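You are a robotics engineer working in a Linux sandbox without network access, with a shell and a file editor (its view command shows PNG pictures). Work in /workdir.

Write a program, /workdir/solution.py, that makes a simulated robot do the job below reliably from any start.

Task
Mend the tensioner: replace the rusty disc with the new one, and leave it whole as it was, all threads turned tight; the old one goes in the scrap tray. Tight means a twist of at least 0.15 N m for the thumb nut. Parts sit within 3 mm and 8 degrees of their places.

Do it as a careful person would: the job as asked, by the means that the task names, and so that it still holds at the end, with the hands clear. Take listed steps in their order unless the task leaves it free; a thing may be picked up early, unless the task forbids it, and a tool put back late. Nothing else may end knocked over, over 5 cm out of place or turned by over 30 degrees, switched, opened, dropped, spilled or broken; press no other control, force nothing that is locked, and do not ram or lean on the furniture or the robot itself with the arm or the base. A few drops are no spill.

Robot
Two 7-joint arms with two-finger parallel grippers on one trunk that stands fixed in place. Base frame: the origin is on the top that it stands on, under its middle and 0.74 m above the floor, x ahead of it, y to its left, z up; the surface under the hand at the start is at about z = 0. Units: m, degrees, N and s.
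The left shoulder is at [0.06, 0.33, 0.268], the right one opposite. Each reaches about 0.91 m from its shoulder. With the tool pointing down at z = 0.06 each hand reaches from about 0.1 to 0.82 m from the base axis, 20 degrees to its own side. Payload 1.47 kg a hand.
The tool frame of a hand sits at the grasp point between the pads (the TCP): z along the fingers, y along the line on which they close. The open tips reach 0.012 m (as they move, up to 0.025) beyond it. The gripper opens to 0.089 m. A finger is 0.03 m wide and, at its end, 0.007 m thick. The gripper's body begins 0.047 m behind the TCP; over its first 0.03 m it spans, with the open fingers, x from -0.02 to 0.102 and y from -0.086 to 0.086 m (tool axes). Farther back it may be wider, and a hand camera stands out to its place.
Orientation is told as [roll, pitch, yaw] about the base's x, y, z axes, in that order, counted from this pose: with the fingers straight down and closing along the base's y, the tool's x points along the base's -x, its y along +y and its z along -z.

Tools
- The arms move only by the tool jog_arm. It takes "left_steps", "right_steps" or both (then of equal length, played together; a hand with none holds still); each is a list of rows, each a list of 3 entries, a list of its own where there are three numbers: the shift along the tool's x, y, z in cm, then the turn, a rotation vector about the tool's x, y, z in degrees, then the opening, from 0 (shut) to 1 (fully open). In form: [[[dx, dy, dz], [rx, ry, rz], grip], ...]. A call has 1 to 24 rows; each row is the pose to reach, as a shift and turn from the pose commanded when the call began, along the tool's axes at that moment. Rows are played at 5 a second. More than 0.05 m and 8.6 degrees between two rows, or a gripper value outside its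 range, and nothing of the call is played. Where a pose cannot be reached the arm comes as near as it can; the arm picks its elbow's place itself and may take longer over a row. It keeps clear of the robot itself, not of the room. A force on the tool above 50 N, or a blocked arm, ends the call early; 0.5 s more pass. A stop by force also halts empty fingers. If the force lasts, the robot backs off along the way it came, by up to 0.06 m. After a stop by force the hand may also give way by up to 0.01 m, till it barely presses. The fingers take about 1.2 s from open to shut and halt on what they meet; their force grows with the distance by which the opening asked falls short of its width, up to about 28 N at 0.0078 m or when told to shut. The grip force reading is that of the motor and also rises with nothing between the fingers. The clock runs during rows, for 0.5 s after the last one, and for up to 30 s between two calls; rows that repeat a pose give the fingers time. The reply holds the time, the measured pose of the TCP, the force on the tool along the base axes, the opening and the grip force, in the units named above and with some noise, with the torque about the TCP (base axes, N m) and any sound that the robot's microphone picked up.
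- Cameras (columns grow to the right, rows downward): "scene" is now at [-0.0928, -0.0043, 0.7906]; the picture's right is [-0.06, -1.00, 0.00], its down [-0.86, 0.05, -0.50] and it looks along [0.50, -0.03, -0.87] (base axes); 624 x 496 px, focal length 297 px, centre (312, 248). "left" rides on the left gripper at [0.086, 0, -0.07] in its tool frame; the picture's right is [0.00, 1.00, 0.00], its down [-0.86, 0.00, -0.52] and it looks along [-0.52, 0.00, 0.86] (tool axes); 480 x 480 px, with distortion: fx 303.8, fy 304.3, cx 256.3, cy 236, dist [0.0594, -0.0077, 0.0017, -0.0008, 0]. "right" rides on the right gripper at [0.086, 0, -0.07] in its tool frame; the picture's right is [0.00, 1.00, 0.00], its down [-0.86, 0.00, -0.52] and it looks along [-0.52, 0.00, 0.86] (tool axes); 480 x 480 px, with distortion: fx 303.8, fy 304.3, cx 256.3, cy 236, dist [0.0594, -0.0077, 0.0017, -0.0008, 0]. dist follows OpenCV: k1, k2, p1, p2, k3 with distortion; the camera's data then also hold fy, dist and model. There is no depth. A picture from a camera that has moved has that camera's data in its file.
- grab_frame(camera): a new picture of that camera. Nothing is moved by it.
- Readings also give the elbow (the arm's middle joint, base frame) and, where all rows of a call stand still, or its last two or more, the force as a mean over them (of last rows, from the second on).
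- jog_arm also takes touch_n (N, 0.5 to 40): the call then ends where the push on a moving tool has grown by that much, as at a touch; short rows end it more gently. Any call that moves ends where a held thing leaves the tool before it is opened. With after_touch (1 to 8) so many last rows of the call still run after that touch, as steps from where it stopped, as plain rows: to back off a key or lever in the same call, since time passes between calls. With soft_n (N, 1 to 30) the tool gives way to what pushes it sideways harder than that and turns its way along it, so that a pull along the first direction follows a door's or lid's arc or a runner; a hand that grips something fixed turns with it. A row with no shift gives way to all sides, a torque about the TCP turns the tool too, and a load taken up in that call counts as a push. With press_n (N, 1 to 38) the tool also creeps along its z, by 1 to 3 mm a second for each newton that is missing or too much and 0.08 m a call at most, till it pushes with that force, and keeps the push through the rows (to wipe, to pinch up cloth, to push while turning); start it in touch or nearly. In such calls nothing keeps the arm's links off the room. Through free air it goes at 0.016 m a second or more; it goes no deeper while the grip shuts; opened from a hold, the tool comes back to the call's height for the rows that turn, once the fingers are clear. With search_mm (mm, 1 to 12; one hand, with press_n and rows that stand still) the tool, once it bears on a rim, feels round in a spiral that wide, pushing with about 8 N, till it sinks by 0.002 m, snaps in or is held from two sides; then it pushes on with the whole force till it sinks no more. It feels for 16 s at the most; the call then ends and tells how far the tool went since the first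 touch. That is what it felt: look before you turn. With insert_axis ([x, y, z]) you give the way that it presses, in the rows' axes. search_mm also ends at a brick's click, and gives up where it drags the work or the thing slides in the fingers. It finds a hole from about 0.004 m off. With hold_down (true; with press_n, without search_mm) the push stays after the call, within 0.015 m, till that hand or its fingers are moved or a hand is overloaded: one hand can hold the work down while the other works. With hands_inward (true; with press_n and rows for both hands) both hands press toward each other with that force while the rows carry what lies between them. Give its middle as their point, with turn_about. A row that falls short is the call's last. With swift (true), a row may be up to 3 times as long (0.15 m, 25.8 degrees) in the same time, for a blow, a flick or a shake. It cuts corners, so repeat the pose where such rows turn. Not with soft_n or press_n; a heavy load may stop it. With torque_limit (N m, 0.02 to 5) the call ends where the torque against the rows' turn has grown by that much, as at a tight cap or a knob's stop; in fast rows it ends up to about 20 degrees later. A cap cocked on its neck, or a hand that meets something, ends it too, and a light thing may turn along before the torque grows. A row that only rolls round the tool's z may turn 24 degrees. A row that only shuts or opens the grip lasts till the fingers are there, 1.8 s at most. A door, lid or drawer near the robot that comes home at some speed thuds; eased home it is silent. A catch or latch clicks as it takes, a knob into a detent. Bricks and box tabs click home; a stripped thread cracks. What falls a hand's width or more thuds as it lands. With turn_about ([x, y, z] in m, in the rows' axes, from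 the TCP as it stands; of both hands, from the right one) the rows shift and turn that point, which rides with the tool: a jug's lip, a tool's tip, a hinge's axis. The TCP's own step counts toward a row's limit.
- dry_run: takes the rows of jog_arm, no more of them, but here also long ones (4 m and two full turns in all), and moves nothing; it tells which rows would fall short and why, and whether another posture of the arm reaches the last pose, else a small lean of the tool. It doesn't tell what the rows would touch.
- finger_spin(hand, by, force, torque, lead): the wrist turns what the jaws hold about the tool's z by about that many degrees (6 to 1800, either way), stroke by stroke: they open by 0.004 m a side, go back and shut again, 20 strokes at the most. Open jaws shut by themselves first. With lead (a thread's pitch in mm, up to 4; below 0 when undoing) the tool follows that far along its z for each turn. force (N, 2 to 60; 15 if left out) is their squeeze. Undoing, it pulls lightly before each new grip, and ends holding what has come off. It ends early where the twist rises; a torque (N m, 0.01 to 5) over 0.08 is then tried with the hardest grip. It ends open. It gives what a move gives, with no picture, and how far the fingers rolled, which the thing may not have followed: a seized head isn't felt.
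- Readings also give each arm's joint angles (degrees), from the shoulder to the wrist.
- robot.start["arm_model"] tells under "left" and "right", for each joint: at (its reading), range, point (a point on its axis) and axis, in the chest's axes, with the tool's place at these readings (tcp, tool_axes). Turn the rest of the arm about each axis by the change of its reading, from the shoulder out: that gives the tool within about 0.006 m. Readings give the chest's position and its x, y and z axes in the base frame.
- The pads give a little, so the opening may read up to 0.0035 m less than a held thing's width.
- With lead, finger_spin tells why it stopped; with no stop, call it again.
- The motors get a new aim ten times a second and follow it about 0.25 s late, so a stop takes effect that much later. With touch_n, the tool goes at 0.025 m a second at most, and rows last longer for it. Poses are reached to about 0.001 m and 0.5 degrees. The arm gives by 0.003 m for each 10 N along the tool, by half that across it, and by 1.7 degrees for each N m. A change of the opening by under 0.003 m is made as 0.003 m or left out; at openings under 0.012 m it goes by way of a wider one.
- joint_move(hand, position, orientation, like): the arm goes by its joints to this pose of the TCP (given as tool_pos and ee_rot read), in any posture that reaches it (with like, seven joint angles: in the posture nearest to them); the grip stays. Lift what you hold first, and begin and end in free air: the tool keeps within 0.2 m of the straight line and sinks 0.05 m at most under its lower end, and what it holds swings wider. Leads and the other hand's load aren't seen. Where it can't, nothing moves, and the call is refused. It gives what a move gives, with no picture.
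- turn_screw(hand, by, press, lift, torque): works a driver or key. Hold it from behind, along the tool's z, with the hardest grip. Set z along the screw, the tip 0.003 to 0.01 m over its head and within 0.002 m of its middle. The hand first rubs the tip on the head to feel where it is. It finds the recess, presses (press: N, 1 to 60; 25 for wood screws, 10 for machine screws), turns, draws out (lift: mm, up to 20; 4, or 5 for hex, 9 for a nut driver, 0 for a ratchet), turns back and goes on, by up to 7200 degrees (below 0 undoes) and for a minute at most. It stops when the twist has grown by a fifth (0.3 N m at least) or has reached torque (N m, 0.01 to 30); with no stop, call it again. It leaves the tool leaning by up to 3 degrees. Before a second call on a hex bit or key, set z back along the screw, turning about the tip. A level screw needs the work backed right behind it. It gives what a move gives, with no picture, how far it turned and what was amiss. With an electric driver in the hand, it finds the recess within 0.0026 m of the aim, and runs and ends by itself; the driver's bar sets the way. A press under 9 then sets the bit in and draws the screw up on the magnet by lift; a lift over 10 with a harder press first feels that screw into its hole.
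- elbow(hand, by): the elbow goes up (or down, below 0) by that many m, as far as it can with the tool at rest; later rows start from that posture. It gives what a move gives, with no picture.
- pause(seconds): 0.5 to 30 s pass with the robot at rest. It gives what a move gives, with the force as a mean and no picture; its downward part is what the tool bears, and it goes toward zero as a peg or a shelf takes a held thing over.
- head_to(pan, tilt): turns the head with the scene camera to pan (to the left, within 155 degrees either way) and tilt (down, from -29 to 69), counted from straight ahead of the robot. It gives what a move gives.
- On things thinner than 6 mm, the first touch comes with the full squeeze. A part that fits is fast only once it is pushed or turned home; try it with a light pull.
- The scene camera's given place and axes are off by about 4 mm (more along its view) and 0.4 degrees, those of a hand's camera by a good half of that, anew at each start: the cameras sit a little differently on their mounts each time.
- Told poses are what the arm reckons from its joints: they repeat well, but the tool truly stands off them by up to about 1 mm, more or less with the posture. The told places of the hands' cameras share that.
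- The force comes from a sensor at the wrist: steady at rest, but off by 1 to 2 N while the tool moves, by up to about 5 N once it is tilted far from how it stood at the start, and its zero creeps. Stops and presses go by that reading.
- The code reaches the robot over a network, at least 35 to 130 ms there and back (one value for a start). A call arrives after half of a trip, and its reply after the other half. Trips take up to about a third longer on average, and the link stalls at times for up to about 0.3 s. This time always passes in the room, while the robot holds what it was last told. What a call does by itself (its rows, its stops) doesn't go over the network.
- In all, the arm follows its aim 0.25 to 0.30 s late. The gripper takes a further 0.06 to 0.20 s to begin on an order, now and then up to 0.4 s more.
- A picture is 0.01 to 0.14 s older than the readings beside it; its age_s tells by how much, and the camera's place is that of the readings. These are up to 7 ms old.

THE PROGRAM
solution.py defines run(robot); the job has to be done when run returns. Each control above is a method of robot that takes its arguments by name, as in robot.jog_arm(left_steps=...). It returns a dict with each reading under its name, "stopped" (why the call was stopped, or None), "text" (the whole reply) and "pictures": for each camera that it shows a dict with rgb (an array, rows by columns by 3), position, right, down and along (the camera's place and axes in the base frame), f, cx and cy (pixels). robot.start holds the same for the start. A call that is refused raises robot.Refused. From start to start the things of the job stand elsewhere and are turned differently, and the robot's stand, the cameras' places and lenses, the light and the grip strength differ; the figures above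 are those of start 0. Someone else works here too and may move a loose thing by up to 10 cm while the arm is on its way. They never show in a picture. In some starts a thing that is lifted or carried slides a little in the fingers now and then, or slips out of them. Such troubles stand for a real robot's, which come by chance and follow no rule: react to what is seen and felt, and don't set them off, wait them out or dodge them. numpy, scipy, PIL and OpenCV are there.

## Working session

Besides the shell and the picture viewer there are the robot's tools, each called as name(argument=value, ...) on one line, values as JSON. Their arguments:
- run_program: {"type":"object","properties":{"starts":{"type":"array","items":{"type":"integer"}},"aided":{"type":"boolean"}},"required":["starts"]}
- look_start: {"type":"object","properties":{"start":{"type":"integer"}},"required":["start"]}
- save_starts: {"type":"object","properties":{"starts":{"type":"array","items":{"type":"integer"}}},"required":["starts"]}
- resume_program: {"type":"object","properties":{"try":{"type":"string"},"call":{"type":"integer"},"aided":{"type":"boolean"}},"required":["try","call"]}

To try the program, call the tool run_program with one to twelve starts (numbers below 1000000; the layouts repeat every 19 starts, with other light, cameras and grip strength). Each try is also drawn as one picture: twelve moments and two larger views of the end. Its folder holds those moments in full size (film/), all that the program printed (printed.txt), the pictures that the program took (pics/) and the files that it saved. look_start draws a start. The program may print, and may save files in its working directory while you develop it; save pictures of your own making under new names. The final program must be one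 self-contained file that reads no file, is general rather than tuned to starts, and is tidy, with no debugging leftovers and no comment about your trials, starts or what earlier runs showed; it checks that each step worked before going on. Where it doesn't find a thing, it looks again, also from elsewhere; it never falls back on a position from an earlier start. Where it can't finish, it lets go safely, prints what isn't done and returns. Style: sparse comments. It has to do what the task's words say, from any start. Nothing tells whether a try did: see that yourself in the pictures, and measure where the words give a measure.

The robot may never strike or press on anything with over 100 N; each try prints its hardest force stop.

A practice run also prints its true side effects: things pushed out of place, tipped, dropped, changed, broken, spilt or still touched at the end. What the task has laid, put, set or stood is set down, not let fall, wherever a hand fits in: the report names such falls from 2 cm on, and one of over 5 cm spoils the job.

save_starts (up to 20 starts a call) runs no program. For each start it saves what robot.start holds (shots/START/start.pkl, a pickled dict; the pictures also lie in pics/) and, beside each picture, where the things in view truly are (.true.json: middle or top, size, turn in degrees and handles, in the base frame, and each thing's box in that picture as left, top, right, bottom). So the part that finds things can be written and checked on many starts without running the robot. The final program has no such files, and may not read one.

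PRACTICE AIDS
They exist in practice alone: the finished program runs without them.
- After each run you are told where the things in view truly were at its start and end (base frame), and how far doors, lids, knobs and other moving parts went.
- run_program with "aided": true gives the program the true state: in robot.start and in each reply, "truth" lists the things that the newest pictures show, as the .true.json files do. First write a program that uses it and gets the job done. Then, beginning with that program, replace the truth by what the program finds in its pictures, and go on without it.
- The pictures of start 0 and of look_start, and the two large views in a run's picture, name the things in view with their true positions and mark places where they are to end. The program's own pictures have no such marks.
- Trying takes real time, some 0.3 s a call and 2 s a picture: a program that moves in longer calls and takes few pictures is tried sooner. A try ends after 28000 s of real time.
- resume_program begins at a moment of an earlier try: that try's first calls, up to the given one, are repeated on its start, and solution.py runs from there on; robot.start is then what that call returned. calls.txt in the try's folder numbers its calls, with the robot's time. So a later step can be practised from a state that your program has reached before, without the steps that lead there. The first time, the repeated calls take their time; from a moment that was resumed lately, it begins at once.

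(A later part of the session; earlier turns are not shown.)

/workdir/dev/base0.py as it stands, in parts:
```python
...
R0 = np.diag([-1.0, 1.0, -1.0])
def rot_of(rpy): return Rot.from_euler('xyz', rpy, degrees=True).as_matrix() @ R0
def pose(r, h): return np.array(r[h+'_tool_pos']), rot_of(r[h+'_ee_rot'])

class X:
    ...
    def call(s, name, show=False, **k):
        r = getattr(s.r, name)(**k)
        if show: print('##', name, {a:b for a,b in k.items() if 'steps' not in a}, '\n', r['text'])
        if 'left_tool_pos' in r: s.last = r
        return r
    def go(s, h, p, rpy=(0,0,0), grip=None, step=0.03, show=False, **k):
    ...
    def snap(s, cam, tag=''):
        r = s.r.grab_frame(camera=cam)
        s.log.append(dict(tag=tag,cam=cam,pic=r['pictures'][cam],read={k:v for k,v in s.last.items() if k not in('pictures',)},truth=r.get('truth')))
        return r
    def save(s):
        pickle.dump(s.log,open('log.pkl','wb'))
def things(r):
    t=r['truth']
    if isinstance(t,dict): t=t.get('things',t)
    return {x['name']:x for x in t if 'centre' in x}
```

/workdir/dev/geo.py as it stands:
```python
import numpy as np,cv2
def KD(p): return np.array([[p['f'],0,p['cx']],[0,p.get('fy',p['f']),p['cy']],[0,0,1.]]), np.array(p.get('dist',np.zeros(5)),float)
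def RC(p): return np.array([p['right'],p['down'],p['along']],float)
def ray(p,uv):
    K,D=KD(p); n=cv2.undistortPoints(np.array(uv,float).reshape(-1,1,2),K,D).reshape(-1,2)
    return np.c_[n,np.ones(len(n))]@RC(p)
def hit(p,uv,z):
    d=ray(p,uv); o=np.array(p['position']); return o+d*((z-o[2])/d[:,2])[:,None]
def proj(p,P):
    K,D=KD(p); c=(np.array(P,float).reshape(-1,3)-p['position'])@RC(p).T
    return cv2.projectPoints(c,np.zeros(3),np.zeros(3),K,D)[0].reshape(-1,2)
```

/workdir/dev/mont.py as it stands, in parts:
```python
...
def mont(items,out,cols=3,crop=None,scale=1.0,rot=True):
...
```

View /workdir/v/a.png

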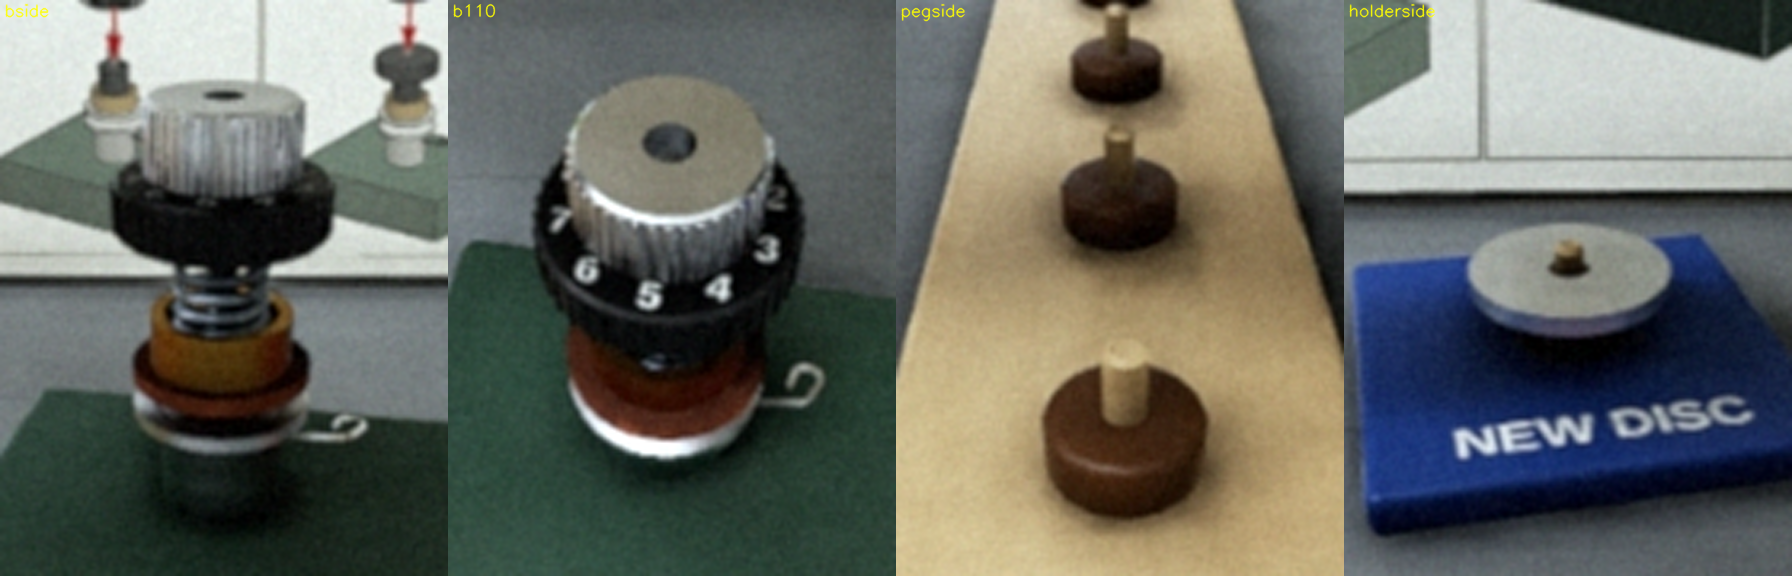

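```bash
cd /workdir; cat > dev/fk.py <<'EOF'
import numpy as np
from scipy.spatial.transform import Rotation as Rot
def fk(m,q,chest=(0,0,0.268)):
    R=np.eye(3); t=np.zeros(3); pts=[]; axs=[]
    for i in range(7):
        p=np.array(m['point'][i]); a=np.array(m['axis'][i]); a=a/np.linalg.norm(a)
        pts.append(R@p+t+chest); axs.append(R@a)
        Ri=Rot.from_rotvec(a*np.radians(q[i]-m['at'][i])).as_matrix()
        t=R@(p-Ri@p)+t; R=R@Ri
    return np.array(pts),np.array(axs),R@np.array(m['tcp'])+t+chest, R@np.array(m['tool_axes']).T
EOF
python3 -c "
import sys,pickle; sys.path.insert(0,'dev')
from fk import *
np.set_printoptions(precision=3,suppress=True,linewidth=200)
for s in range(19):
    d=pickle.load(open(f'shots/{s}/start.pkl','rb'))
    print(s,d['left_joint angles'],d['right_joint angles'],d['right_elbow'], np.round(np.array(d['arm_model']['left']['axis'])[0]),np.round(np.array(d['arm_model']['right']['axis'])[0]), d['pictures']['left']['f'],d['pictures']['left']['cx'],d['pictures']['left']['cy'])
d=pickle.load(open(f'shots/0/start.pkl','rb'))
m=d['arm_model']['right']
for q in ([50.9, -43.2, -19.3, 135.1, -13.3, 86.5, -142.9],[0,0,0,0,0,0,0],[0,-20,0,120,0,80,-90]):
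    P,A,t,R=fk(m,q); print(P,A,t,R,sep='\n')
"
python3 -c "
import sys,pickle; sys.path.insert(0,'dev')
from geo import *
L={e['tag']:e for e in pickle.load(open('runs/002_start0/log.pkl','rb'))}
for t in ('b140','b140y60','bside'):
    e=L[t];print(e['pic']['position'],e['read']['left_tool_pos'],e['read']['left_ee_rot'],e['pic']['along'])
"
```

```text
0 [37.5, -19.3, -16.0, 131.7, -5.7, 67.0, -155.4] [60.4, -23.6, -22.0, 119.2, -8.7, 82.9, -138.8] [0.041, -0.4029, 0.5561] [ 0.  0. -1.] [0. 0. 1.] 303.8 256.3 236.0
1 [93.5, -45.3, -65.2, 122.7, -40.6, 82.6, -136.8] [40.3, -18.8, -4.9, 123.3, -1.6, 75.4, -143.9] [0.0289, -0.363, 0.5619] [ 0.  0. -1.] [0. 0. 1.] 303.8 256.3 236.0
2 [75.8, -25.0, -53.4, 121.8, -20.6, 74.8, -149.2] [48.0, -17.7, -10.9, 123.8, -3.4, 73.6, -141.5] [0.0412, -0.3662, 0.563] [ 0.  0. -1.] [0. 0. 1.] 303.8 256.3 236.0
3 [77.3, -23.8, -48.0, 127.0, -18.5, 70.4, -141.7] [45.0, -14.3, -6.6, 119.2, -1.7, 74.9, -141.0] [0.049, -0.3498, 0.5649] [ 0.  0. -1.] [0. 0. 1.] 303.8 256.3 236.0
4 [74.6, -48.0, -53.7, 128.0, -36.8, 86.2, -144.8] [5.4, 7.2, 22.3, 106.0, -2.9, 67.4, -151.3] [0.143, -0.3019, 0.553] [ 0.  0. -1.] [0. 0. 1.] 303.8 256.3 236.0
5 [38.4, -19.8, -15.7, 125.2, -5.5, 74.0, -154.9] [49.2, -16.5, -11.4, 121.3, -3.3, 75.0, -140.9] [0.046, -0.3628, 0.5641] [ 0.  0. -1.] [0. 0. 1.] 303.8 256.3 236.0
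6 [78.5, -45.6, -41.9, 120.8, -28.7, 95.6, -136.6] [83.2, -20.3, -50.7, 120.1, -16.3, 73.7, -141.0] [0.0922, -0.4051, 0.554] [ 0.  0. -1.] [0. 0. 1.] 303.8 256.3 236.0
7 [70.6, -53.5, -49.4, 127.7, -37.7, 92.9, -146.4] [24.3, 4.2, 12.8, 96.2, -0.9, 79.8, -142.8] [0.1209, -0.2889, 0.5559] [ 0.  0. -1.] [0. 0. 1.] 303.8 256.3 236.0
8 [36.1, -27.1, -17.4, 131.3, -8.1, 74.9, -157.3] [52.9, -9.8, -24.4, 121.7, -4.4, 67.4, -149.5] [0.0761, -0.3452, 0.5651] [ 0.  0. -1.] [0. 0. 1.] 303.8 256.3 236.0
9 [38.6, -19.3, -15.6, 124.1, -5.3, 74.7, -154.7] [59.5, -30.1, -22.9, 125.6, -11.2, 82.7, -139.2] [0.0241, -0.431, 0.5457] [ 0.  0. -1.] [0. 0. 1.] 303.8 256.3 236.0
10 [34.8, -30.5, -18.1, 134.3, -9.3, 75.1, -158.5] [36.3, -6.8, -7.6, 119.9, -1.0, 66.8, -150.9] [0.0779, -0.3261, 0.5648] [ 0.  0. -1.] [0. 0. 1.] 303.8 256.3 236.0
11 [83.1, -37.7, -48.8, 124.0, -27.6, 83.8, -135.8] [37.0, -12.1, 1.5, 114.8, 0.3, 77.2, -141.5] [0.0509, -0.3351, 0.566] [ 0.  0. -1.] [0. 0. 1.] 303.8 256.3 236.0
12 [-46.9, -36.5, 32.1, 134.3, 18.8, 78.5, 155.9] [43.7, -13.1, -5.0, 112.0, -1.1, 81.1, -141.0] [0.052, -0.3439, 0.565] [ 0.  0. -1.] [0. 0. 1.] 303.8 256.3 236.0
13 [-40.8, -35.4, 27.6, 134.3, 15.9, 78.4, 158.9] [24.3, 18.2, 16.5, 87.3, -5.3, 75.3, -138.7] [0.181, -0.259, 0.531] [ 0.  0. -1.] [0. 0. 1.] 303.8 256.3 236.0
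14 [81.4, -43.9, -46.8, 125.9, -30.4, 87.8, -134.6] [29.9, -4.9, -0.3, 118.3, 0.0, 66.7, -150.4] [0.0839, -0.3171, 0.564] [ 0.  0. -1.] [0. 0. 1.] 303.8 256.3 236.0
15 [-52.8, -16.0, 32.7, 125.7, 9.2, 68.1, 155.6] [37.2, -6.5, 4.7, 111.3, 0.5, 75.2, -138.2] [0.0731, -0.315, 0.565] [ 0.  0. -1.] [0. 0. 1.] 303.8 256.3 236.0
16 [39.3, -16.2, -14.6, 121.0, -4.2, 74.8, -153.7] [50.5, -17.1, -12.5, 119.6, -3.7, 77.1, -140.7] [0.0451, -0.3661, 0.5631] [ 0.  0. -1.] [0. 0. 1.] 303.8 256.3 236.0
17 [32.0, -25.8, -19.0, 131.6, -8.5, 73.1, -162.8] [52.6, -25.1, -17.1, 126.2, -7.3, 78.1, -141.4] [0.0239, -0.4021, 0.5551] [ 0.  0. -1.] [0. 0. 1.] 303.8 256.3 236.0
18 [-39.6, -13.9, 22.1, 126.3, 5.6, 66.7, 159.7] [20.9, 6.8, 18.0, 103.4, -2.2, 70.1, -140.5] [0.1332, -0.2849, 0.553] [ 0.  0. -1.] [0. 0. 1.] 303.8 256.3 236.0
[[ 0.06  -0.33   0.268]
 [ 0.06  -0.33   0.268]
 [-0.066 -0.486  0.482]
 [-0.03  -0.469  0.516]
 [ 0.256 -0.272  0.57 ]
 [ 0.256 -0.272  0.57 ]
 [ 0.316 -0.226  0.473]]
[[ 0.     0.     1.   ]
 [-0.776  0.631  0.   ]
 [-0.432 -0.531  0.729]
 [-0.581  0.782  0.226]
 [ 0.793  0.606 -0.06 ]
 [-0.607  0.794 -0.004]
 [ 0.003 -0.002 -1.   ]]
[ 0.317 -0.227  0.323]
[[-1.    -0.005  0.003]
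 [-0.005  1.    -0.002]
 [-0.003 -0.002 -1.   ]]
[[ 0.06  -0.33   0.268]
 [ 0.06  -0.33   0.268]
 [ 0.06  -0.33   0.561]
 [ 0.113 -0.33   0.561]
 [ 0.035 -0.33   0.904]
 [ 0.035 -0.33   0.904]
 [-0.041 -0.33   1.001]]
[[ 0.  0.  1.]
 [-0.  1.  0.]
 [ 0. -0.  1.]
 [-0.  1. -0.]
 [-0.  0.  1.]
 [-0.  1. -0.]
 [ 0.  0.  1.]]
[-0.041 -0.33   1.15 ]
[[-1.  0.  0.]
 [-0. -1.  0.]
 [ 0.  0.  1.]]
[[ 0.06  -0.33   0.268]
 [ 0.06  -0.33   0.268]
 [-0.04  -0.33   0.543]
 [ 0.009 -0.33   0.561]
 [ 0.36  -0.33   0.578]
 [ 0.36  -0.33   0.578]
 [ 0.436 -0.33   0.481]]
[[ 0.     0.     1.   ]
 [-0.     1.     0.   ]
 [-0.342 -0.     0.94 ]
 [-0.     1.    -0.   ]
 [ 0.985  0.    -0.174]
 [-0.     1.    -0.   ]
 [-0.    -0.    -1.   ]]
[ 0.436 -0.33   0.331]
[[-0.  1. -0.]
 [ 1.  0. -0.]
 [-0. -0. -1.]]
[0.2338 0.0357 0.211 ] [0.3202, 0.0359, 0.1404] [0.0, 0.0, 0.0] [ 5.164e-01  1.000e-04 -8.563e-01]
[ 0.2766 -0.0387  0.2104] [0.3198, 0.0357, 0.1395] [0.0, 0.0, 60.0] [ 0.2577  0.4475 -0.8564]
[0.1624 0.0357 0.1278] [0.2702, 0.0358, 0.1003] [-0.3, -25.1, 0.2] [ 0.8312 -0.0018 -0.556 ]
```

```bash
cd /workdir; cat >> dev/base0.py <<'EOF'
def fk(m,q,chest=(0,0,0.268)):
    R=np.eye(3); t=np.zeros(3)
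    for i in range(7):
        p=np.array(m['point'][i]); a=np.array(m['axis'][i]); a=a/np.linalg.norm(a)
        Ri=Rot.from_rotvec(a*np.radians(q[i]-m['at'][i])).as_matrix()
        t=R@(p-Ri@p)+t; R=R@Ri
    return R@np.array(m['tcp'])+t+chest, R@np.array(m['tool_axes']).T
def upright(m,p,rpy):
    from scipy.optimize import least_squares
    Rt=rot_of(rpy)
    def f(q):
        t,R=fk(m,q); return np.r_[(t-p)*10,Rot.from_matrix(R.T@Rt).as_rotvec(),q[2]*0.01]
    return least_squares(f,[30,-15,0,130,0,60,-100]).x
def brief(r):
    T=things(r)
    for n in ('tensioner block','thumb nut','number ring','tension spring','spring cup','rusty disc','new disc'):
        if n in T: print('      ',n,T[n]['centre'],T[n]['yaw'],T[n]['tilt'],T[n]['foot_top_z'])
def short(r,h='left'):
    print('\n'.join(l for l in r['text'].split('\n') if not l.startswith(('right' if h=='left' else 'left','chest','head',h+'_elbow'))))
EOF
cat > dev/e2.py <<'EOF'
def run(robot):
    x = X(robot); M=robot.start['arm_model']
    T = things(robot.start)
    b = np.array(T['tensioner block']['centre'])
    p=[0.36,-0.33,0.36]; q=upright(M['right'],p,(0,0,60)); print(q)
    short(x.call('joint_move',hand='right',position=p,orientation=[0,0,60],like=list(q)),'right')
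    Y=(0,0,30)
    p=[b[0],b[1],0.2]; q=upright(M['left'],p,Y); print(q)
    short(x.call('joint_move',hand='left',position=p,orientation=list(Y),like=list(q)))
    x.go('left',[b[0],b[1],0.14],Y,grip=0.45)
    for i in range(3): x.go('left',[b[0],b[1],0.14],Y)
    for i in range(2): r=x.call('pause',seconds=1); print(r['left_tool_pos'],r['left_ee_rot'],r['left_force'])
    x.snap('left','above')
    x.go('left',[b[0],b[1],0.1138],Y)
    x.go('left',[b[0],b[1],0.1138],Y)
    x.snap('left','at')
    for i in range(3):
        short(x.call('finger_spin',hand='left',by=-720,lead=-1.0))
        brief(x.snap('left','spin%d'%i))
    x.save()
EOF
cat dev/base0.py dev/e2.py > solution.py
```

```text
(no output)
```

run_program(starts=[0], aided=true)

```text
start 0: the program ran to its end; ended at 191 s after 18 calls; force stops 0; side effects: tn nut is still touched; picture: runs/003_start0/film.png
truly, at the start (base frame, m): tensioner block middle [0.32, 0.036, 0.048], turned -100.0 degrees; new disc middle [0.422, -0.098, 0.019], turned -79.0 degrees; spring cup middle [0.32, 0.036, 0.059], turned -100.0 degrees; tension spring middle [0.32, 0.036, 0.068], turned -100.0 degrees; number ring middle [0.32, 0.036, 0.082], turned -100.0 degrees; thumb nut middle [0.32, 0.036, 0.093], turned -100.0 degrees; rusty disc middle [0.32, 0.036, 0.053], turned -100.0 degrees; scrap tray top [0.298, -0.133, 0.004], turned -90.0 degrees; parts board middle [0.358, 0.157, 0.013], turned 0.0 degrees; short frame clamp middle [0.438, 0.312, 0.007], turned -102.0 degrees; long frame clamp middle [0.298, 0.312, 0.007], turned -2.0 degrees; tensioner leaflet middle [0.586, -0.079, 0.133], turned -90.0 degrees; spare disc holder middle [0.422, -0.098, 0.013], turned -79.0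 degrees; scrap tray middle [0.298, -0.133, 0.009], turned -90.0 degrees; patchwork strip middle [0.453, 0.487, 0.027], turned -90.0 degrees; border frame middle [0.313, 0.487, 0.018], turned -90.0 degrees
truly, at the end (base frame, m): tensioner block middle [0.32, 0.036, 0.048], turned -100.0 degrees; new disc middle [0.422, -0.098, 0.019], turned -79.0 degrees; spring cup middle [0.32, 0.036, 0.06], turned -100.0 degrees; number ring middle [0.32, 0.036, 0.083], turned -100.0 degrees; thumb nut middle [0.32, 0.036, 0.103], turned -83.0 degrees; rusty disc middle [0.32, 0.036, 0.053], turned -100.0 degrees; scrap tray top [0.298, -0.133, 0.004], turned -90.0 degrees; parts board middle [0.358, 0.157, 0.013], turned 0.0 degrees; spare disc holder middle [0.422, -0.098, 0.013], turned -79.0 degrees; scrap tray middle [0.298, -0.133, 0.009], turned -90.0 degrees; tensioner leaflet middle [0.586, -0.079, 0.133], turned -90.0 degrees; long frame clamp middle [0.298, 0.312, 0.007], turned -2.0 degrees; short frame clamp middle [0.438, 0.312, 0.007], turned -102.0 degrees
, 4.6, 142.7, 0.3, 41.6, -101.5] t 13.7
clock: 73.2
left_tool_pos: [0.3208, 0.0354, 0.1154]
left_ee_rot: [-0.9, 0.2, -150.6]
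left_force: [0.2, 0.0, 0.2]
left_mean force: [0.01, 0.02, 0.05]
left_torque: [0.0, 0.03, 0.01]
left_finger_gap: 0.0363
left_gripper_force: 0.0
left_joint angles: [26.7, -4.2, 21.9, 141.4, 1.7, 43.3, 76.7]
hardest press of base, trunk or arm so far: 139 N
stops so far: 1
fingers rolled: -720.0
strokes: 6
       tensioner block [0.32, 0.036, 0.048] -100.0 0 [0.0, 0.096]
       thumb nut [0.32, 0.036, 0.095] -91.0 0 [0.089, 0.101]
       number ring [0.32, 0.036, 0.083] -100.0 0 [0.078, 0.087]
       tension spring [0.32, 0.036, 0.068] -100.0 0 [0.058, 0.078]
       spring cup [0.32, 0.036, 0.06] -100.0 0 [0.055, 0.064]
       rusty disc [0.32, 0.036, 0.053] -100.0 0 [0.05, 0.055]
       new disc [0.422, -0.098, 0.019] -79.0 0 [0.016, 0.021]
clock: 133.3
left_tool_pos: [0.32, 0.0352, 0.1177]
left_ee_rot: [-1.0, -0.1, -151.1]
left_force: [-0.3, 0.1, -0.3]
left_mean force: [-0.2, 0.02, -0.2]
left_torque: [-0.02, -0.03, 0.0]
left_finger_gap: 0.0359
left_gripper_force: 0.0
left_joint angles: [22.8, -4.5, 25.9, 141.2, 2.7, 43.9, 75.5]
hardest press of base, trunk or arm so far: 139 N
stops so far: 1
fingers rolled: -720.0
strokes: 5
       tensioner block [0.32, 0.036, 0.048] -100.0 0 [0.0, 0.096]
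       thumb nut [0.32, 0.036, 0.097] -84.0 0 [0.091, 0.103]
       number ring [0.32, 0.036, 0.083] -100.0 0 [0.078, 0.087]
       tension spring [0.32, 0.036, 0.068] -100.0 0 [0.058, 0.078]
       spring cup [0.32, 0.036, 0.06] -100.0 0 [0.055, 0.064]
       rusty disc [0.32, 0.036, 0.053] -100.0 0 [0.05, 0.055]
       new disc [0.422, -0.098, 0.019] -79.0 0 [0.016, 0.021]
clock: 190.7
left_tool_pos: [0.3203, 0.0352, 0.1235]
left_ee_rot: [-1.4, -0.6, -150.8]
left_force: [0.1, 0.0, 0.0]
left_torque: [0.01, 0.01, 0.0]
left_finger_gap: 0.0225
left_gripper_force: 28.3
left_joint angles: [21.5, -5.0, 26.9, 140.3, 3.5, 45.7, 75.0]
hardest press of base, trunk or arm so far: 139 N
stops so far: 1
fingers rolled: -720.0
strokes: 5
stopped: it has come off its thread and is still held
       tensioner block [0.32, 0.036, 0.048] -100.0 0 [0.0, 0.096]
       thumb nut [0.32, 0.036, 0.103] -83.0 1 [0.097, 0.109]
       number ring [0.32, 0.036, 0.083] -100.0 0 [0.078, 0.087]
       spring cup [0.32, 0.036, 0.06] -100.0 0 [0.055, 0.064]
       rusty disc [0.32, 0.036, 0.053] -100.0 0 [0.05, 0.055]
       new disc [0.422, -0.098, 0.019] -79.0 0 [0.016, 0.021]
```

```bash
cd /workdir; cat $(ls -d runs/* | tail -1)/printed.txt
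```

```text
[-1.51264909e-02 -3.40744189e+01  1.82112084e-20  1.25877224e+02
  2.31426686e-03  8.81931140e+01 -2.40010790e+02]
clock: 2.6
right_tool_pos: [0.3278, -0.2011, 0.4064]
right_ee_rot: [-3.3, -4.1, 23.7]
right_force: [0.2, -0.2, 0.1]
right_torque: [0.03, 0.03, 0.0]
right_finger_gap: 0.0888
right_gripper_force: 0.1
right_joint angles: [69.8, -41.1, -23.7, 119.1, -20.3, 96.9, -155.3]
the right forearm leant on something, up to 145 N
hardest press of base, trunk or arm so far: 139 N
stops so far: 1
stopped (right hand): the arm was blocked (forearm on something outside); the commanded pose is now the measured one
[ 4.85075413e+01 -1.28751222e+01  2.25310764e-19  1.35348915e+02
  7.83582655e-04  5.75200291e+01 -1.01495365e+02]
clock: 4.4
left_tool_pos: [0.3194, 0.0357, 0.2]
left_ee_rot: [-0.2, -0.2, 29.9]
left_force: [0.2, 0.1, 0.2]
left_torque: [0.0, 0.04, 0.0]
left_finger_gap: 0.0888
left_gripper_force: 0.0
left_joint angles: [44.3, -13.0, 4.1, 135.5, 1.0, 57.3, -102.3]
hardest press of base, trunk or arm so far: 139 N
stops so far: 1
go left [0.32  0.036 0.14 ] (0, 0, 30) -> [0.32, 0.0368, 0.1401] [0.1, 0.2, 30.2] None F [0.0, -0.1, 0.1] gap 0.0399 0.1 [44.0, -7.5, 4.3, 140.7, 1.1, 46.9, -102.2] t 5.8
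go left [0.32  0.036 0.14 ] (0, 0, 30) -> [0.32, 0.0356, 0.14] [0.1, 0.3, 30.2] None F [0.1, 0.1, 0.4] gap 0.0399 0.1 [44.1, -7.3, 4.3, 140.5, 1.0, 46.9, -102.1] t 6.7
go left [0.32  0.036 0.14 ] (0, 0, 30) -> [0.3204, 0.0357, 0.1401] [-0.1, -0.2, 29.7] None F [-0.1, -0.1, 0.6] gap 0.0399 0.0 [44.1, -7.5, 4.4, 140.8, 0.6, 46.5, -102.2] t 7.7
go left [0.32  0.036 0.14 ] (0, 0, 30) -> [0.3203, 0.0357, 0.14] [-0.1, -0.2, 29.7] None F [0.2, 0.2, 0.3] gap 0.0399 0.1 [44.1, -7.5, 4.4, 140.8, 0.6, 46.5, -102.2] t 8.7
[0.3203, 0.0357, 0.1401] [-0.1, -0.2, 29.7] [-0.1, 0.2, 0.4]
[0.3203, 0.0357, 0.1401] [-0.1, -0.2, 29.7] [0.0, 0.2, 0.2]
go left [0.32   0.036  0.1138] (0, 0, 30) -> [0.3193, 0.0365, 0.1135] [0.2, 0.3, 30.2] None F [-0.2, 0.0, 0.1] gap 0.0399 0.0 [43.9, -4.3, 4.5, 142.4, 0.8, 42.1, -102.0] t 12.8
go left [0.32   0.036  0.1138] (0, 0, 30) -> [0.3203, 0.0365, 0.1137] [-0.1, -0.2, 30.2] None F [-0.1, -0.3, -0.1] gap 0.0399 0.0 [43.9, -4.4, 4.6, 142.7, 0.3, 41.6, -101.5] t 13.7
clock: 73.2
left_tool_pos: [0.3208, 0.0354, 0.1154]
left_ee_rot: [-0.9, 0.2, -150.6]
left_force: [0.2, 0.0, 0.2]
left_mean force: [0.01, 0.02, 0.05]
left_torque: [0.0, 0.03, 0.01]
left_finger_gap: 0.0363
left_gripper_force: 0.0
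left_joint angles: [26.7, -4.2, 21.9, 141.4, 1.7, 43.3, 76.7]
hardest press of base, trunk or arm so far: 139 N
stops so far: 1
fingers rolled: -720.0
strokes: 6
       tensioner block [0.32, 0.036, 0.048] -100.0 0 [0.0, 0.096]
       thumb nut [0.32, 0.036, 0.095] -91.0 0 [0.089, 0.101]
       number ring [0.32, 0.036, 0.083] -100.0 0 [0.078, 0.087]
       tension spring [0.32, 0.036, 0.068] -100.0 0 [0.058, 0.078]
       spring cup [0.32, 0.036, 0.06] -100.0 0 [0.055, 0.064]
       rusty disc [0.32, 0.036, 0.053] -100.0 0 [0.05, 0.055]
       new disc [0.422, -0.098, 0.019] -79.0 0 [0.016, 0.021]
clock: 133.3
left_tool_pos: [0.32, 0.0352, 0.1177]
left_ee_rot: [-1.0, -0.1, -151.1]
left_force: [-0.3, 0.1, -0.3]
left_mean force: [-0.2, 0.02, -0.2]
left_torque: [-0.02, -0.03, 0.0]
left_finger_gap: 0.0359
left_gripper_force: 0.0
left_joint angles: [22.8, -4.5, 25.9, 141.2, 2.7, 43.9, 75.5]
hardest press of base, trunk or arm so far: 139 N
stops so far: 1
fingers rolled: -720.0
strokes: 5
       tensioner block [0.32, 0.036, 0.048] -100.0 0 [0.0, 0.096]
       thumb nut [0.32, 0.036, 0.097] -84.0 0 [0.091, 0.103]
       number ring [0.32, 0.036, 0.083] -100.0 0 [0.078, 0.087]
       tension spring [0.32, 0.036, 0.068] -100.0 0 [0.058, 0.078]
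       spring cup [0.32, 0.036, 0.06] -100.0 0 [0.055, 0.064]
       rusty disc [0.32, 0.036, 0.053] -100.0 0 [0.05, 0.055]
       new disc [0.422, -0.098, 0.019] -79.0 0 [0.016, 0.021]
clock: 190.7
left_tool_pos: [0.3203, 0.0352, 0.1235]
left_ee_rot: [-1.4, -0.6, -150.8]
left_force: [0.1, 0.0, 0.0]
left_torque: [0.01, 0.01, 0.0]
left_finger_gap: 0.0225
left_gripper_force: 28.3
left_joint angles: [21.5, -5.0, 26.9, 140.3, 3.5, 45.7, 75.0]
hardest press of base, trunk or arm so far: 139 N
stops so far: 1
fingers rolled: -720.0
strokes: 5
stopped: it has come off its thread and is still held
       tensioner block [0.32, 0.036, 0.048] -100.0 0 [0.0, 0.096]
       thumb nut [0.32, 0.036, 0.103] -83.0 1 [0.097, 0.109]
       number ring [0.32, 0.036, 0.083] -100.0 0 [0.078, 0.087]
       spring cup [0.32, 0.036, 0.06] -100.0 0 [0.055, 0.064]
       rusty disc [0.32, 0.036, 0.053] -100.0 0 [0.05, 0.055]
       new disc [0.422, -0.098, 0.019] -79.0 0 [0.016, 0.021]
```

```bash
cd /workdir; cat > dev/ov.py <<'EOF'
import sys,pickle; sys.path.insert(0,'/workdir/dev')
from geo import *
def circ(c,r,z,n=48):
    a=np.linspace(0,2*np.pi,n+1); return np.c_[c[0]+r*np.cos(a),c[1]+r*np.sin(a),np.full(n+1,z)]
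def rect(c,yaw,sx,sy,z,n=12):
    k=np.array([[-1,-1],[1,-1],[1,1],[-1,1],[-1,-1]])*[sx/2,sy/2]
    P=np.concatenate([np.linspace(k[i],k[i+1],n) for i in range(4)])
    a=np.radians(yaw);R=np.array([[np.cos(a),-np.sin(a)],[np.sin(a),np.cos(a)]])
    return np.c_[P@R.T+np.array(c[:2]),np.full(len(P),z)]
def view(pic,curves,centre=None,half=70,S=4,col=(0,255,0),gain=1.0,dots=False):
    im=pic['rgb']
    if gain!=1: im=(255*(im/255.)**(1/gain)).astype(np.uint8)
    if centre is None: centre=np.concatenate(curves).mean(0)
    c=np.round(proj(pic,centre)[0]).astype(int) if len(centre)==3 else np.array(centre)
    M=np.array([[S,0,-(c[0]-half)*S],[0,S,-(c[1]-half)*S]],float)
    o=cv2.warpAffine(im,M,(2*half*S,2*half*S),flags=cv2.INTER_CUBIC)
    for P in curves:
        uv=(proj(pic,P)-(c-half))*S
        if dots:
            for q in uv: cv2.circle(o,tuple(np.round(q*16).astype(int)),12,col,-1,cv2.LINE_AA,4)
        else: cv2.polylines(o,[np.round(uv*16).astype(np.int32)],False,col,1,cv2.LINE_AA,4)
    return o
EOF
python3 -c "
import sys; sys.path.insert(0,'dev')
from ov import *; from mont import mont
L={e['tag']:e['pic'] for e in pickle.load(open('runs/002_start0/log.pkl','rb'))}
f=lambda u,v:(479-u,479-v)
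print(hit(L['board'],[f(224,220),f(224,268),f(225,333),f(225,418)],0.025))
print(hit(L['peg'],[f(224,76),f(224,133),f(224,211),f(224,324)],0.025))
p=pickle.load(open('shots/0/start.pkl','rb'))['pictures']['right']
d=ray(p,[f(1150/3,28/3)])[0];o=p['position'];print('leaflet top',o+d*(0.262-o[2])/d[2], hit(p,[f(992/3,800/3)],0.003))
b=[0.320,0.036]
cb=[circ(b,.012,.099),circ(b,.012,.087),circ(b,.0175,.087),circ(b,.0175,.078),circ(b,.0125,.064),circ(b,.016,.055),circ(b,.016,.052),circ(b,.016,.048),circ(b,.016,.045),rect(b,-100,.1,.08,.025),rect(b,-100,.1,.08,0)]
pg=[[0.358+k,0.157] for k in (-.078,-.026,.026,.078)]
cp=sum([[circ(c,.008,.016),circ(c,.008,.008),circ(c,.0022,.025)] for c in pg],[])+[rect([.358,.157],0,.22,.06,.008)]
h=[.422,-.098]
ch=[circ(h,.016,.021),circ(h,.016,.018),circ(h,.0033,.021),circ(h,.0022,.025),rect(h,-79,.07,.07,.008),rect(h,-79,.07,.07,0)]
mont([('a',view(L['bside'],cb,[.32,.036,.05],110,3,gain=1.5,dots=True)),('b',view(L['pegside'],cp,[.29,.157,.01],110,3,dots=True)),('c',view(L['holder50'],ch,None,110,3,dots=True))],'v/a.png',3)
"
```

```text
[[0.42450408 0.15547441 0.025     ]
 [0.37824918 0.15572231 0.025     ]
 [0.32775383 0.15531108 0.025     ]
 [0.27729511 0.15571669 0.025     ]]
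[[0.42465639 0.15610048 0.025     ]
 [0.37567563 0.15600201 0.025     ]
 [0.32595197 0.15591635 0.025     ]
 [0.27663119 0.15585714 0.025     ]]
leaflet top [ 0.64701255 -0.29134419  0.262     ] [[ 0.49032009 -0.29252147  0.003     ]]
```

View /workdir/v/a.png

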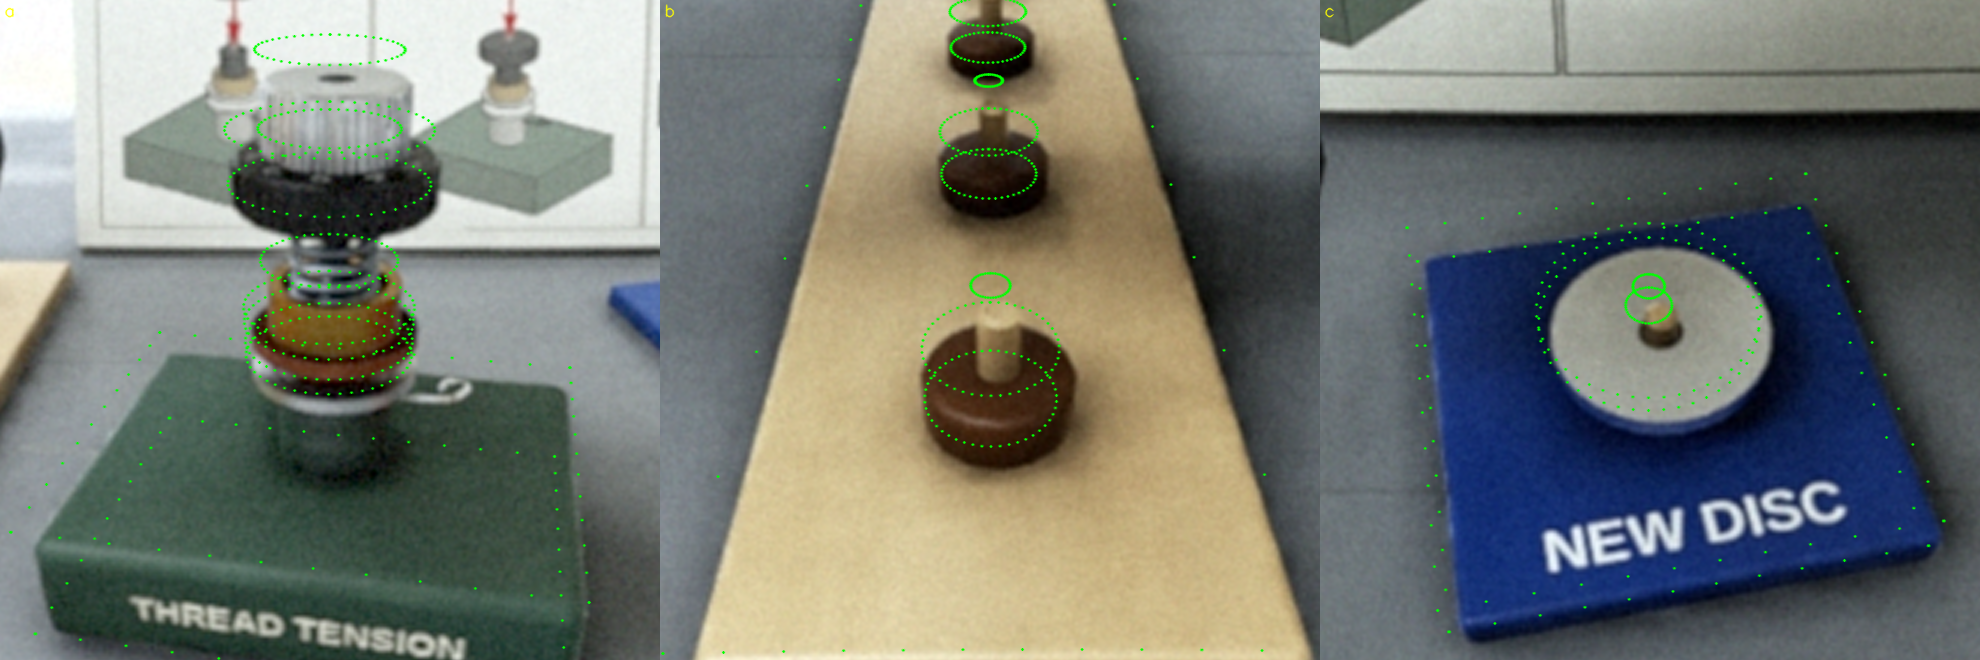

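```bash
cd /workdir; cat > dev/e3.py <<'EOF'
Y=(0,0,20)
def reach(gap): return 0.012+np.sqrt(0.055**2-(0.035465-(0.0888-gap)/2)**2)-0.042039
def run(robot):
    x = X(robot); M=robot.start['arm_model']
    T = things(robot.start)
    b = np.array(T['tensioner block']['centre'])[:2]; bd=np.array(T['parts board']['centre'])[:2]
    hd=np.array(T['new disc']['centre'])[:2]; tr=np.array(T['scrap tray']['centre'])[:2]
    q=[0,-30,0,112,0,98,-140]; p,R=fk(M['right'],q); rpy=Rot.from_matrix(R@R0).as_euler('xyz',degrees=True)
    short(x.call('joint_move',hand='right',position=list(p),orientation=list(rpy),like=q),'right')
    p=[b[0],b[1],0.2]; q=upright(M['left'],p,Y); print(q)
    x.call('joint_move',hand='left',position=p,orientation=list(Y),like=list(q))
    def at(c,z,g=None,**k): return x.go('left',[c[0],c[1],z],Y,grip=None if g is None else g/0.0888,**k)
    def grip(g):
        x.grip['left']=g/0.0888
        r=x.call('jog_arm',left_steps=[[[0,0,0],[0,0,0],x.grip['left']]]); print('grip',r['left_finger_gap'],r['left_gripper_force'],r['left_force'],r['left_tool_pos'],r['clock'])
    def lower(c,z,tag):
        r=at(c,z,step=0.002,touch_n=2.0)
        if r['left_tool_pos'][2]>z+0.003:
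            r=x.call('jog_arm',left_steps=[[[0,0,0],[0,0,0],x.grip['left']]]*4,press_n=6,search_mm=3); short(r)
            c=r['left_tool_pos'][:2]
            r=at(c,z,step=0.002,touch_n=2.0)
        brief(x.snap('left',tag))
        return r
    at(b,0.14,0.04); at(b,0.1138)
    for i in range(3):
        r=x.call('finger_spin',hand='left',by=-1800,lead=-1.0); short(r)
        if 'come off' in r['text']: break
    x.grip['left']=0
    p,_=pose(r,'left'); x.go('left',[p[0],p[1],0.135],r['left_ee_rot'])
    x.go('left',[p[0],p[1],0.135],(0,0,110)); at(b,0.135); brief(x.snap('left','nut off'))
    pegs=[bd+[k,0] for k in (0.075,0.025,-0.025)]
    parts=[('nut',.024,.087,.0015),('ring',.035,.078,-0.001),('cup',.025,.055,.0015)]
    for k,(n,d,z,tip) in enumerate(parts):
        off=tip+reach(d)
        if k:
            at(b,0.135,d+0.014); x.snap('left','before '+n); at(b,z+off); grip(0); at(b,0.104+off); brief(x.snap('left','lift '+n))
        at(pegs[k],0.104+off); at(pegs[k],0.029+off); x.snap('left','over peg '+n)
        r=lower(pegs[k],0.015+off,'peg '+n)
        grip(d+0.012); at(r['left_tool_pos'],0.135); brief(x.snap('left','left '+n))
    off=0.0012+reach(0.032)
    at(b,0.135,0.046); x.snap('left','before disc'); at(b,0.05+off); grip(0); at(b,0.104+off); brief(x.snap('left','lift disc'))
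    at(tr,0.104+off); at(tr,0.012+off); r=at(tr,0.003+off,step=0.002,touch_n=2.0); grip(0.044); at(tr,0.135); x.snap('left','tray')
    at(b,0.135); x.snap('left','bare'); x.go('left',[b[0]-0.05,b[1],0.13],(0,-25,0)); x.snap('left','bare side')
    at(hd,0.135,0.046); at(hd,0.016+off); grip(0); at(hd,0.104+off); brief(x.snap('left','lift new'))
    at(b,0.104+off); at(b,0.099+off); x.snap('left','over post new')
    r=lower(b,0.049+off,'post new'); grip(0.044); at(b,0.135)
    for k,(n,d,z,tip) in list(enumerate(parts))[::-1]:
        off=tip+reach(d)
        at(pegs[k],0.135,d+0.014); at(pegs[k],0.016+off); grip(0); at(pegs[k],0.104+off); at(b,0.104+off); at(b,0.099+off); x.snap('left','over post '+n)
        if k:
            r=lower(b,z-0.001+off,'post '+n); grip(d+0.012); at(b,0.135); brief(x.snap('left','on '+n))
    r=at(b,0.09+off,step=0.002,touch_n=2.0); brief(x.snap('left','nut set'))
    for i in range(3):
        r=x.call('finger_spin',hand='left',by=1080,lead=1.0,torque=0.25); short(r); brief(x.snap('left','spin'))
    p,_=pose(r,'left'); x.grip['left']=0.5; x.go('left',[p[0],p[1],0.16],r['left_ee_rot'])
    x.save()
EOF
cat dev/base0.py dev/e3.py > solution.py; cat > dev/last.sh <<'EOF'
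#!/bin/bash
ls -d /workdir/runs/* | tail -${1:-1}
EOF
chmod +x dev/last.sh
```

```text
(no output)
```

run_program(starts=[0], aided=true)

```text
start 0: the program ran to its end; ended at 495 s after 122 calls; force stops 0; side effects: none; picture: runs/004_start0/film.png
truly, at the start (base frame, m): tensioner block middle [0.32, 0.036, 0.048], turned -100.0 degrees; new disc middle [0.422, -0.098, 0.019], turned -79.0 degrees; spring cup middle [0.32, 0.036, 0.059], turned -100.0 degrees; tension spring middle [0.32, 0.036, 0.068], turned -100.0 degrees; number ring middle [0.32, 0.036, 0.082], turned -100.0 degrees; thumb nut middle [0.32, 0.036, 0.093], turned -100.0 degrees; rusty disc middle [0.32, 0.036, 0.053], turned -100.0 degrees; scrap tray top [0.298, -0.133, 0.004], turned -90.0 degrees; parts board middle [0.358, 0.157, 0.013], turned 0.0 degrees; short frame clamp middle [0.438, 0.312, 0.007], turned -102.0 degrees; long frame clamp middle [0.298, 0.312, 0.007], turned -2.0 degrees; tensioner leaflet middle [0.586, -0.079, 0.133], turned -90.0 degrees; spare disc holder middle [0.422, -0.098, 0.013], turned -79.0 degrees; scrap tray middle [0.298, -0.133, 0.009], turned -90.0 degrees; patchwork strip middle [0.453, 0.487, 0.027], turned -90.0 degrees; border frame middle [0.313, 0.487, 0.018], turned -90.0 degrees
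truly, at the end (base frame, m): tensioner block middle [0.32, 0.036, 0.048], turned -101.0 degrees; new disc middle [0.32, 0.037, 0.052], turned -82.0 degrees; spring cup middle [0.321, 0.036, 0.059], turned -102.0 degrees; tension spring middle [0.321, 0.038, 0.068], turned -102.0 degrees; number ring middle [0.321, 0.037, 0.082], turned -100.0 degrees; thumb nut middle [0.32, 0.036, 0.093], turned 34.0 degrees; rusty disc middle [0.299, -0.133, 0.007], turned -100.0 degrees; scrap tray top [0.298, -0.133, 0.004], turned -90.0 degrees; parts board middle [0.356, 0.157, 0.013], turned 0.0 degrees; spare disc holder middle [0.422, -0.098, 0.013], turned -79.0 degrees; scrap tray middle [0.298, -0.133, 0.009], turned -90.0 degrees; tensioner leaflet middle [0.586, -0.079, 0.133], turned -90.0 degrees; long frame clamp middle [0.298, 0.312, 0.007], turned -2.0 degrees; short frame clamp middle [0.438, 0.312, 0.007], turned -102.0 degrees
0 [0.004, 0.009]
       new disc [0.321, 0.036, 0.053] -80.0 0 [0.05, 0.055]
clock: 390.1
left_tool_pos: [0.3203, 0.0359, 0.119]
left_ee_rot: [0.1, 0.0, -20.6]
left_force: [0.5, 0.0, 0.0]
left_mean force: [0.32, 0.06, -0.03]
left_torque: [0.01, 0.07, 0.0]
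left_finger_gap: 0.0349
left_gripper_force: 0.0
left_joint angles: [31.2, -5.1, 17.3, 142.1, 2.1, 42.9, -153.7]
fingers rolled: 940.0
strokes: 6
       tensioner block [0.32, 0.036, 0.048] -100.0 0 [0.0, 0.096]
       thumb nut [0.32, 0.036, 0.096] -133.0 0 [0.09, 0.102]
       number ring [0.321, 0.037, 0.083] -99.0 0 [0.078, 0.087]
       spring cup [0.321, 0.036, 0.06] -101.0 0 [0.055, 0.064]
       rusty disc [0.299, -0.133, 0.007] -100.0 0 [0.004, 0.009]
       new disc [0.32, 0.037, 0.053] -80.0 0 [0.05, 0.055]
clock: 450.0
left_tool_pos: [0.3206, 0.0358, 0.1169]
left_ee_rot: [-0.1, 0.0, -20.9]
left_force: [0.5, 0.5, -0.2]
left_mean force: [0.43, 0.02, -0.67]
left_torque: [-0.07, 0.07, 0.0]
left_finger_gap: 0.0349
left_gripper_force: 0.0
left_joint angles: [32.5, -4.8, 15.9, 142.2, 2.1, 42.3, -154.1]
fingers rolled: 900.0
strokes: 6
       tensioner block [0.32, 0.036, 0.048] -100.0 0 [0.0, 0.096]
       thumb nut [0.32, 0.036, 0.094] 47.0 0 [0.088, 0.1]
       number ring [0.321, 0.037, 0.083] -99.0 0 [0.078, 0.087]
       spring cup [0.321, 0.036, 0.06] -101.0 0 [0.055, 0.064]
       rusty disc [0.299, -0.133, 0.007] -100.0 0 [0.004, 0.009]
       new disc [0.32, 0.037, 0.053] -80.0 0 [0.05, 0.055]
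clock: 493.4
left_tool_pos: [0.3208, 0.0361, 0.1146]
left_ee_rot: [0.2, 0.0, 147.7]
left_force: [0.6, 0.2, 0.3]
left_mean force: [0.46, 0.13, 0.0]
left_torque: [-0.03, 0.09, -0.01]
left_finger_gap: 0.0349
left_gripper_force: 0.0
left_joint angles: [24.2, -4.8, 24.2, 142.4, 3.3, 41.9, 13.6]
fingers rolled: 363.0
strokes: 5
stopped: the twist at the wrist rose to the torque asked for
       tensioner block [0.32, 0.036, 0.048] -101.0 0 [0.0, 0.096]
       thumb nut [0.32, 0.036, 0.093] 34.0 0 [0.087, 0.099]
       number ring [0.321, 0.037, 0.082] -100.0 0 [0.078, 0.087]
       tension spring [0.321, 0.038, 0.068] -102.0 0 [0.058, 0.078]
       spring cup [0.321, 0.036, 0.059] -102.0 0 [0.055, 0.064]
       rusty disc [0.299, -0.133, 0.007] -100.0 0 [0.004, 0.009]
       new disc [0.32, 0.037, 0.052] -82.0 0 [0.05, 0.055]
go left [0.3208 0.0361 0.16  ] [0.2, 0.0, 147.7] -> [0.3207, 0.0364, 0.1603] [0.3, 0.1, 147.7] None F [0.3, 0.3, -0.1] gap 0.0447 0.1 [24.5, -10.5, 23.4, 139.2, 5.7, 50.5, 11.6] t 494.6
```

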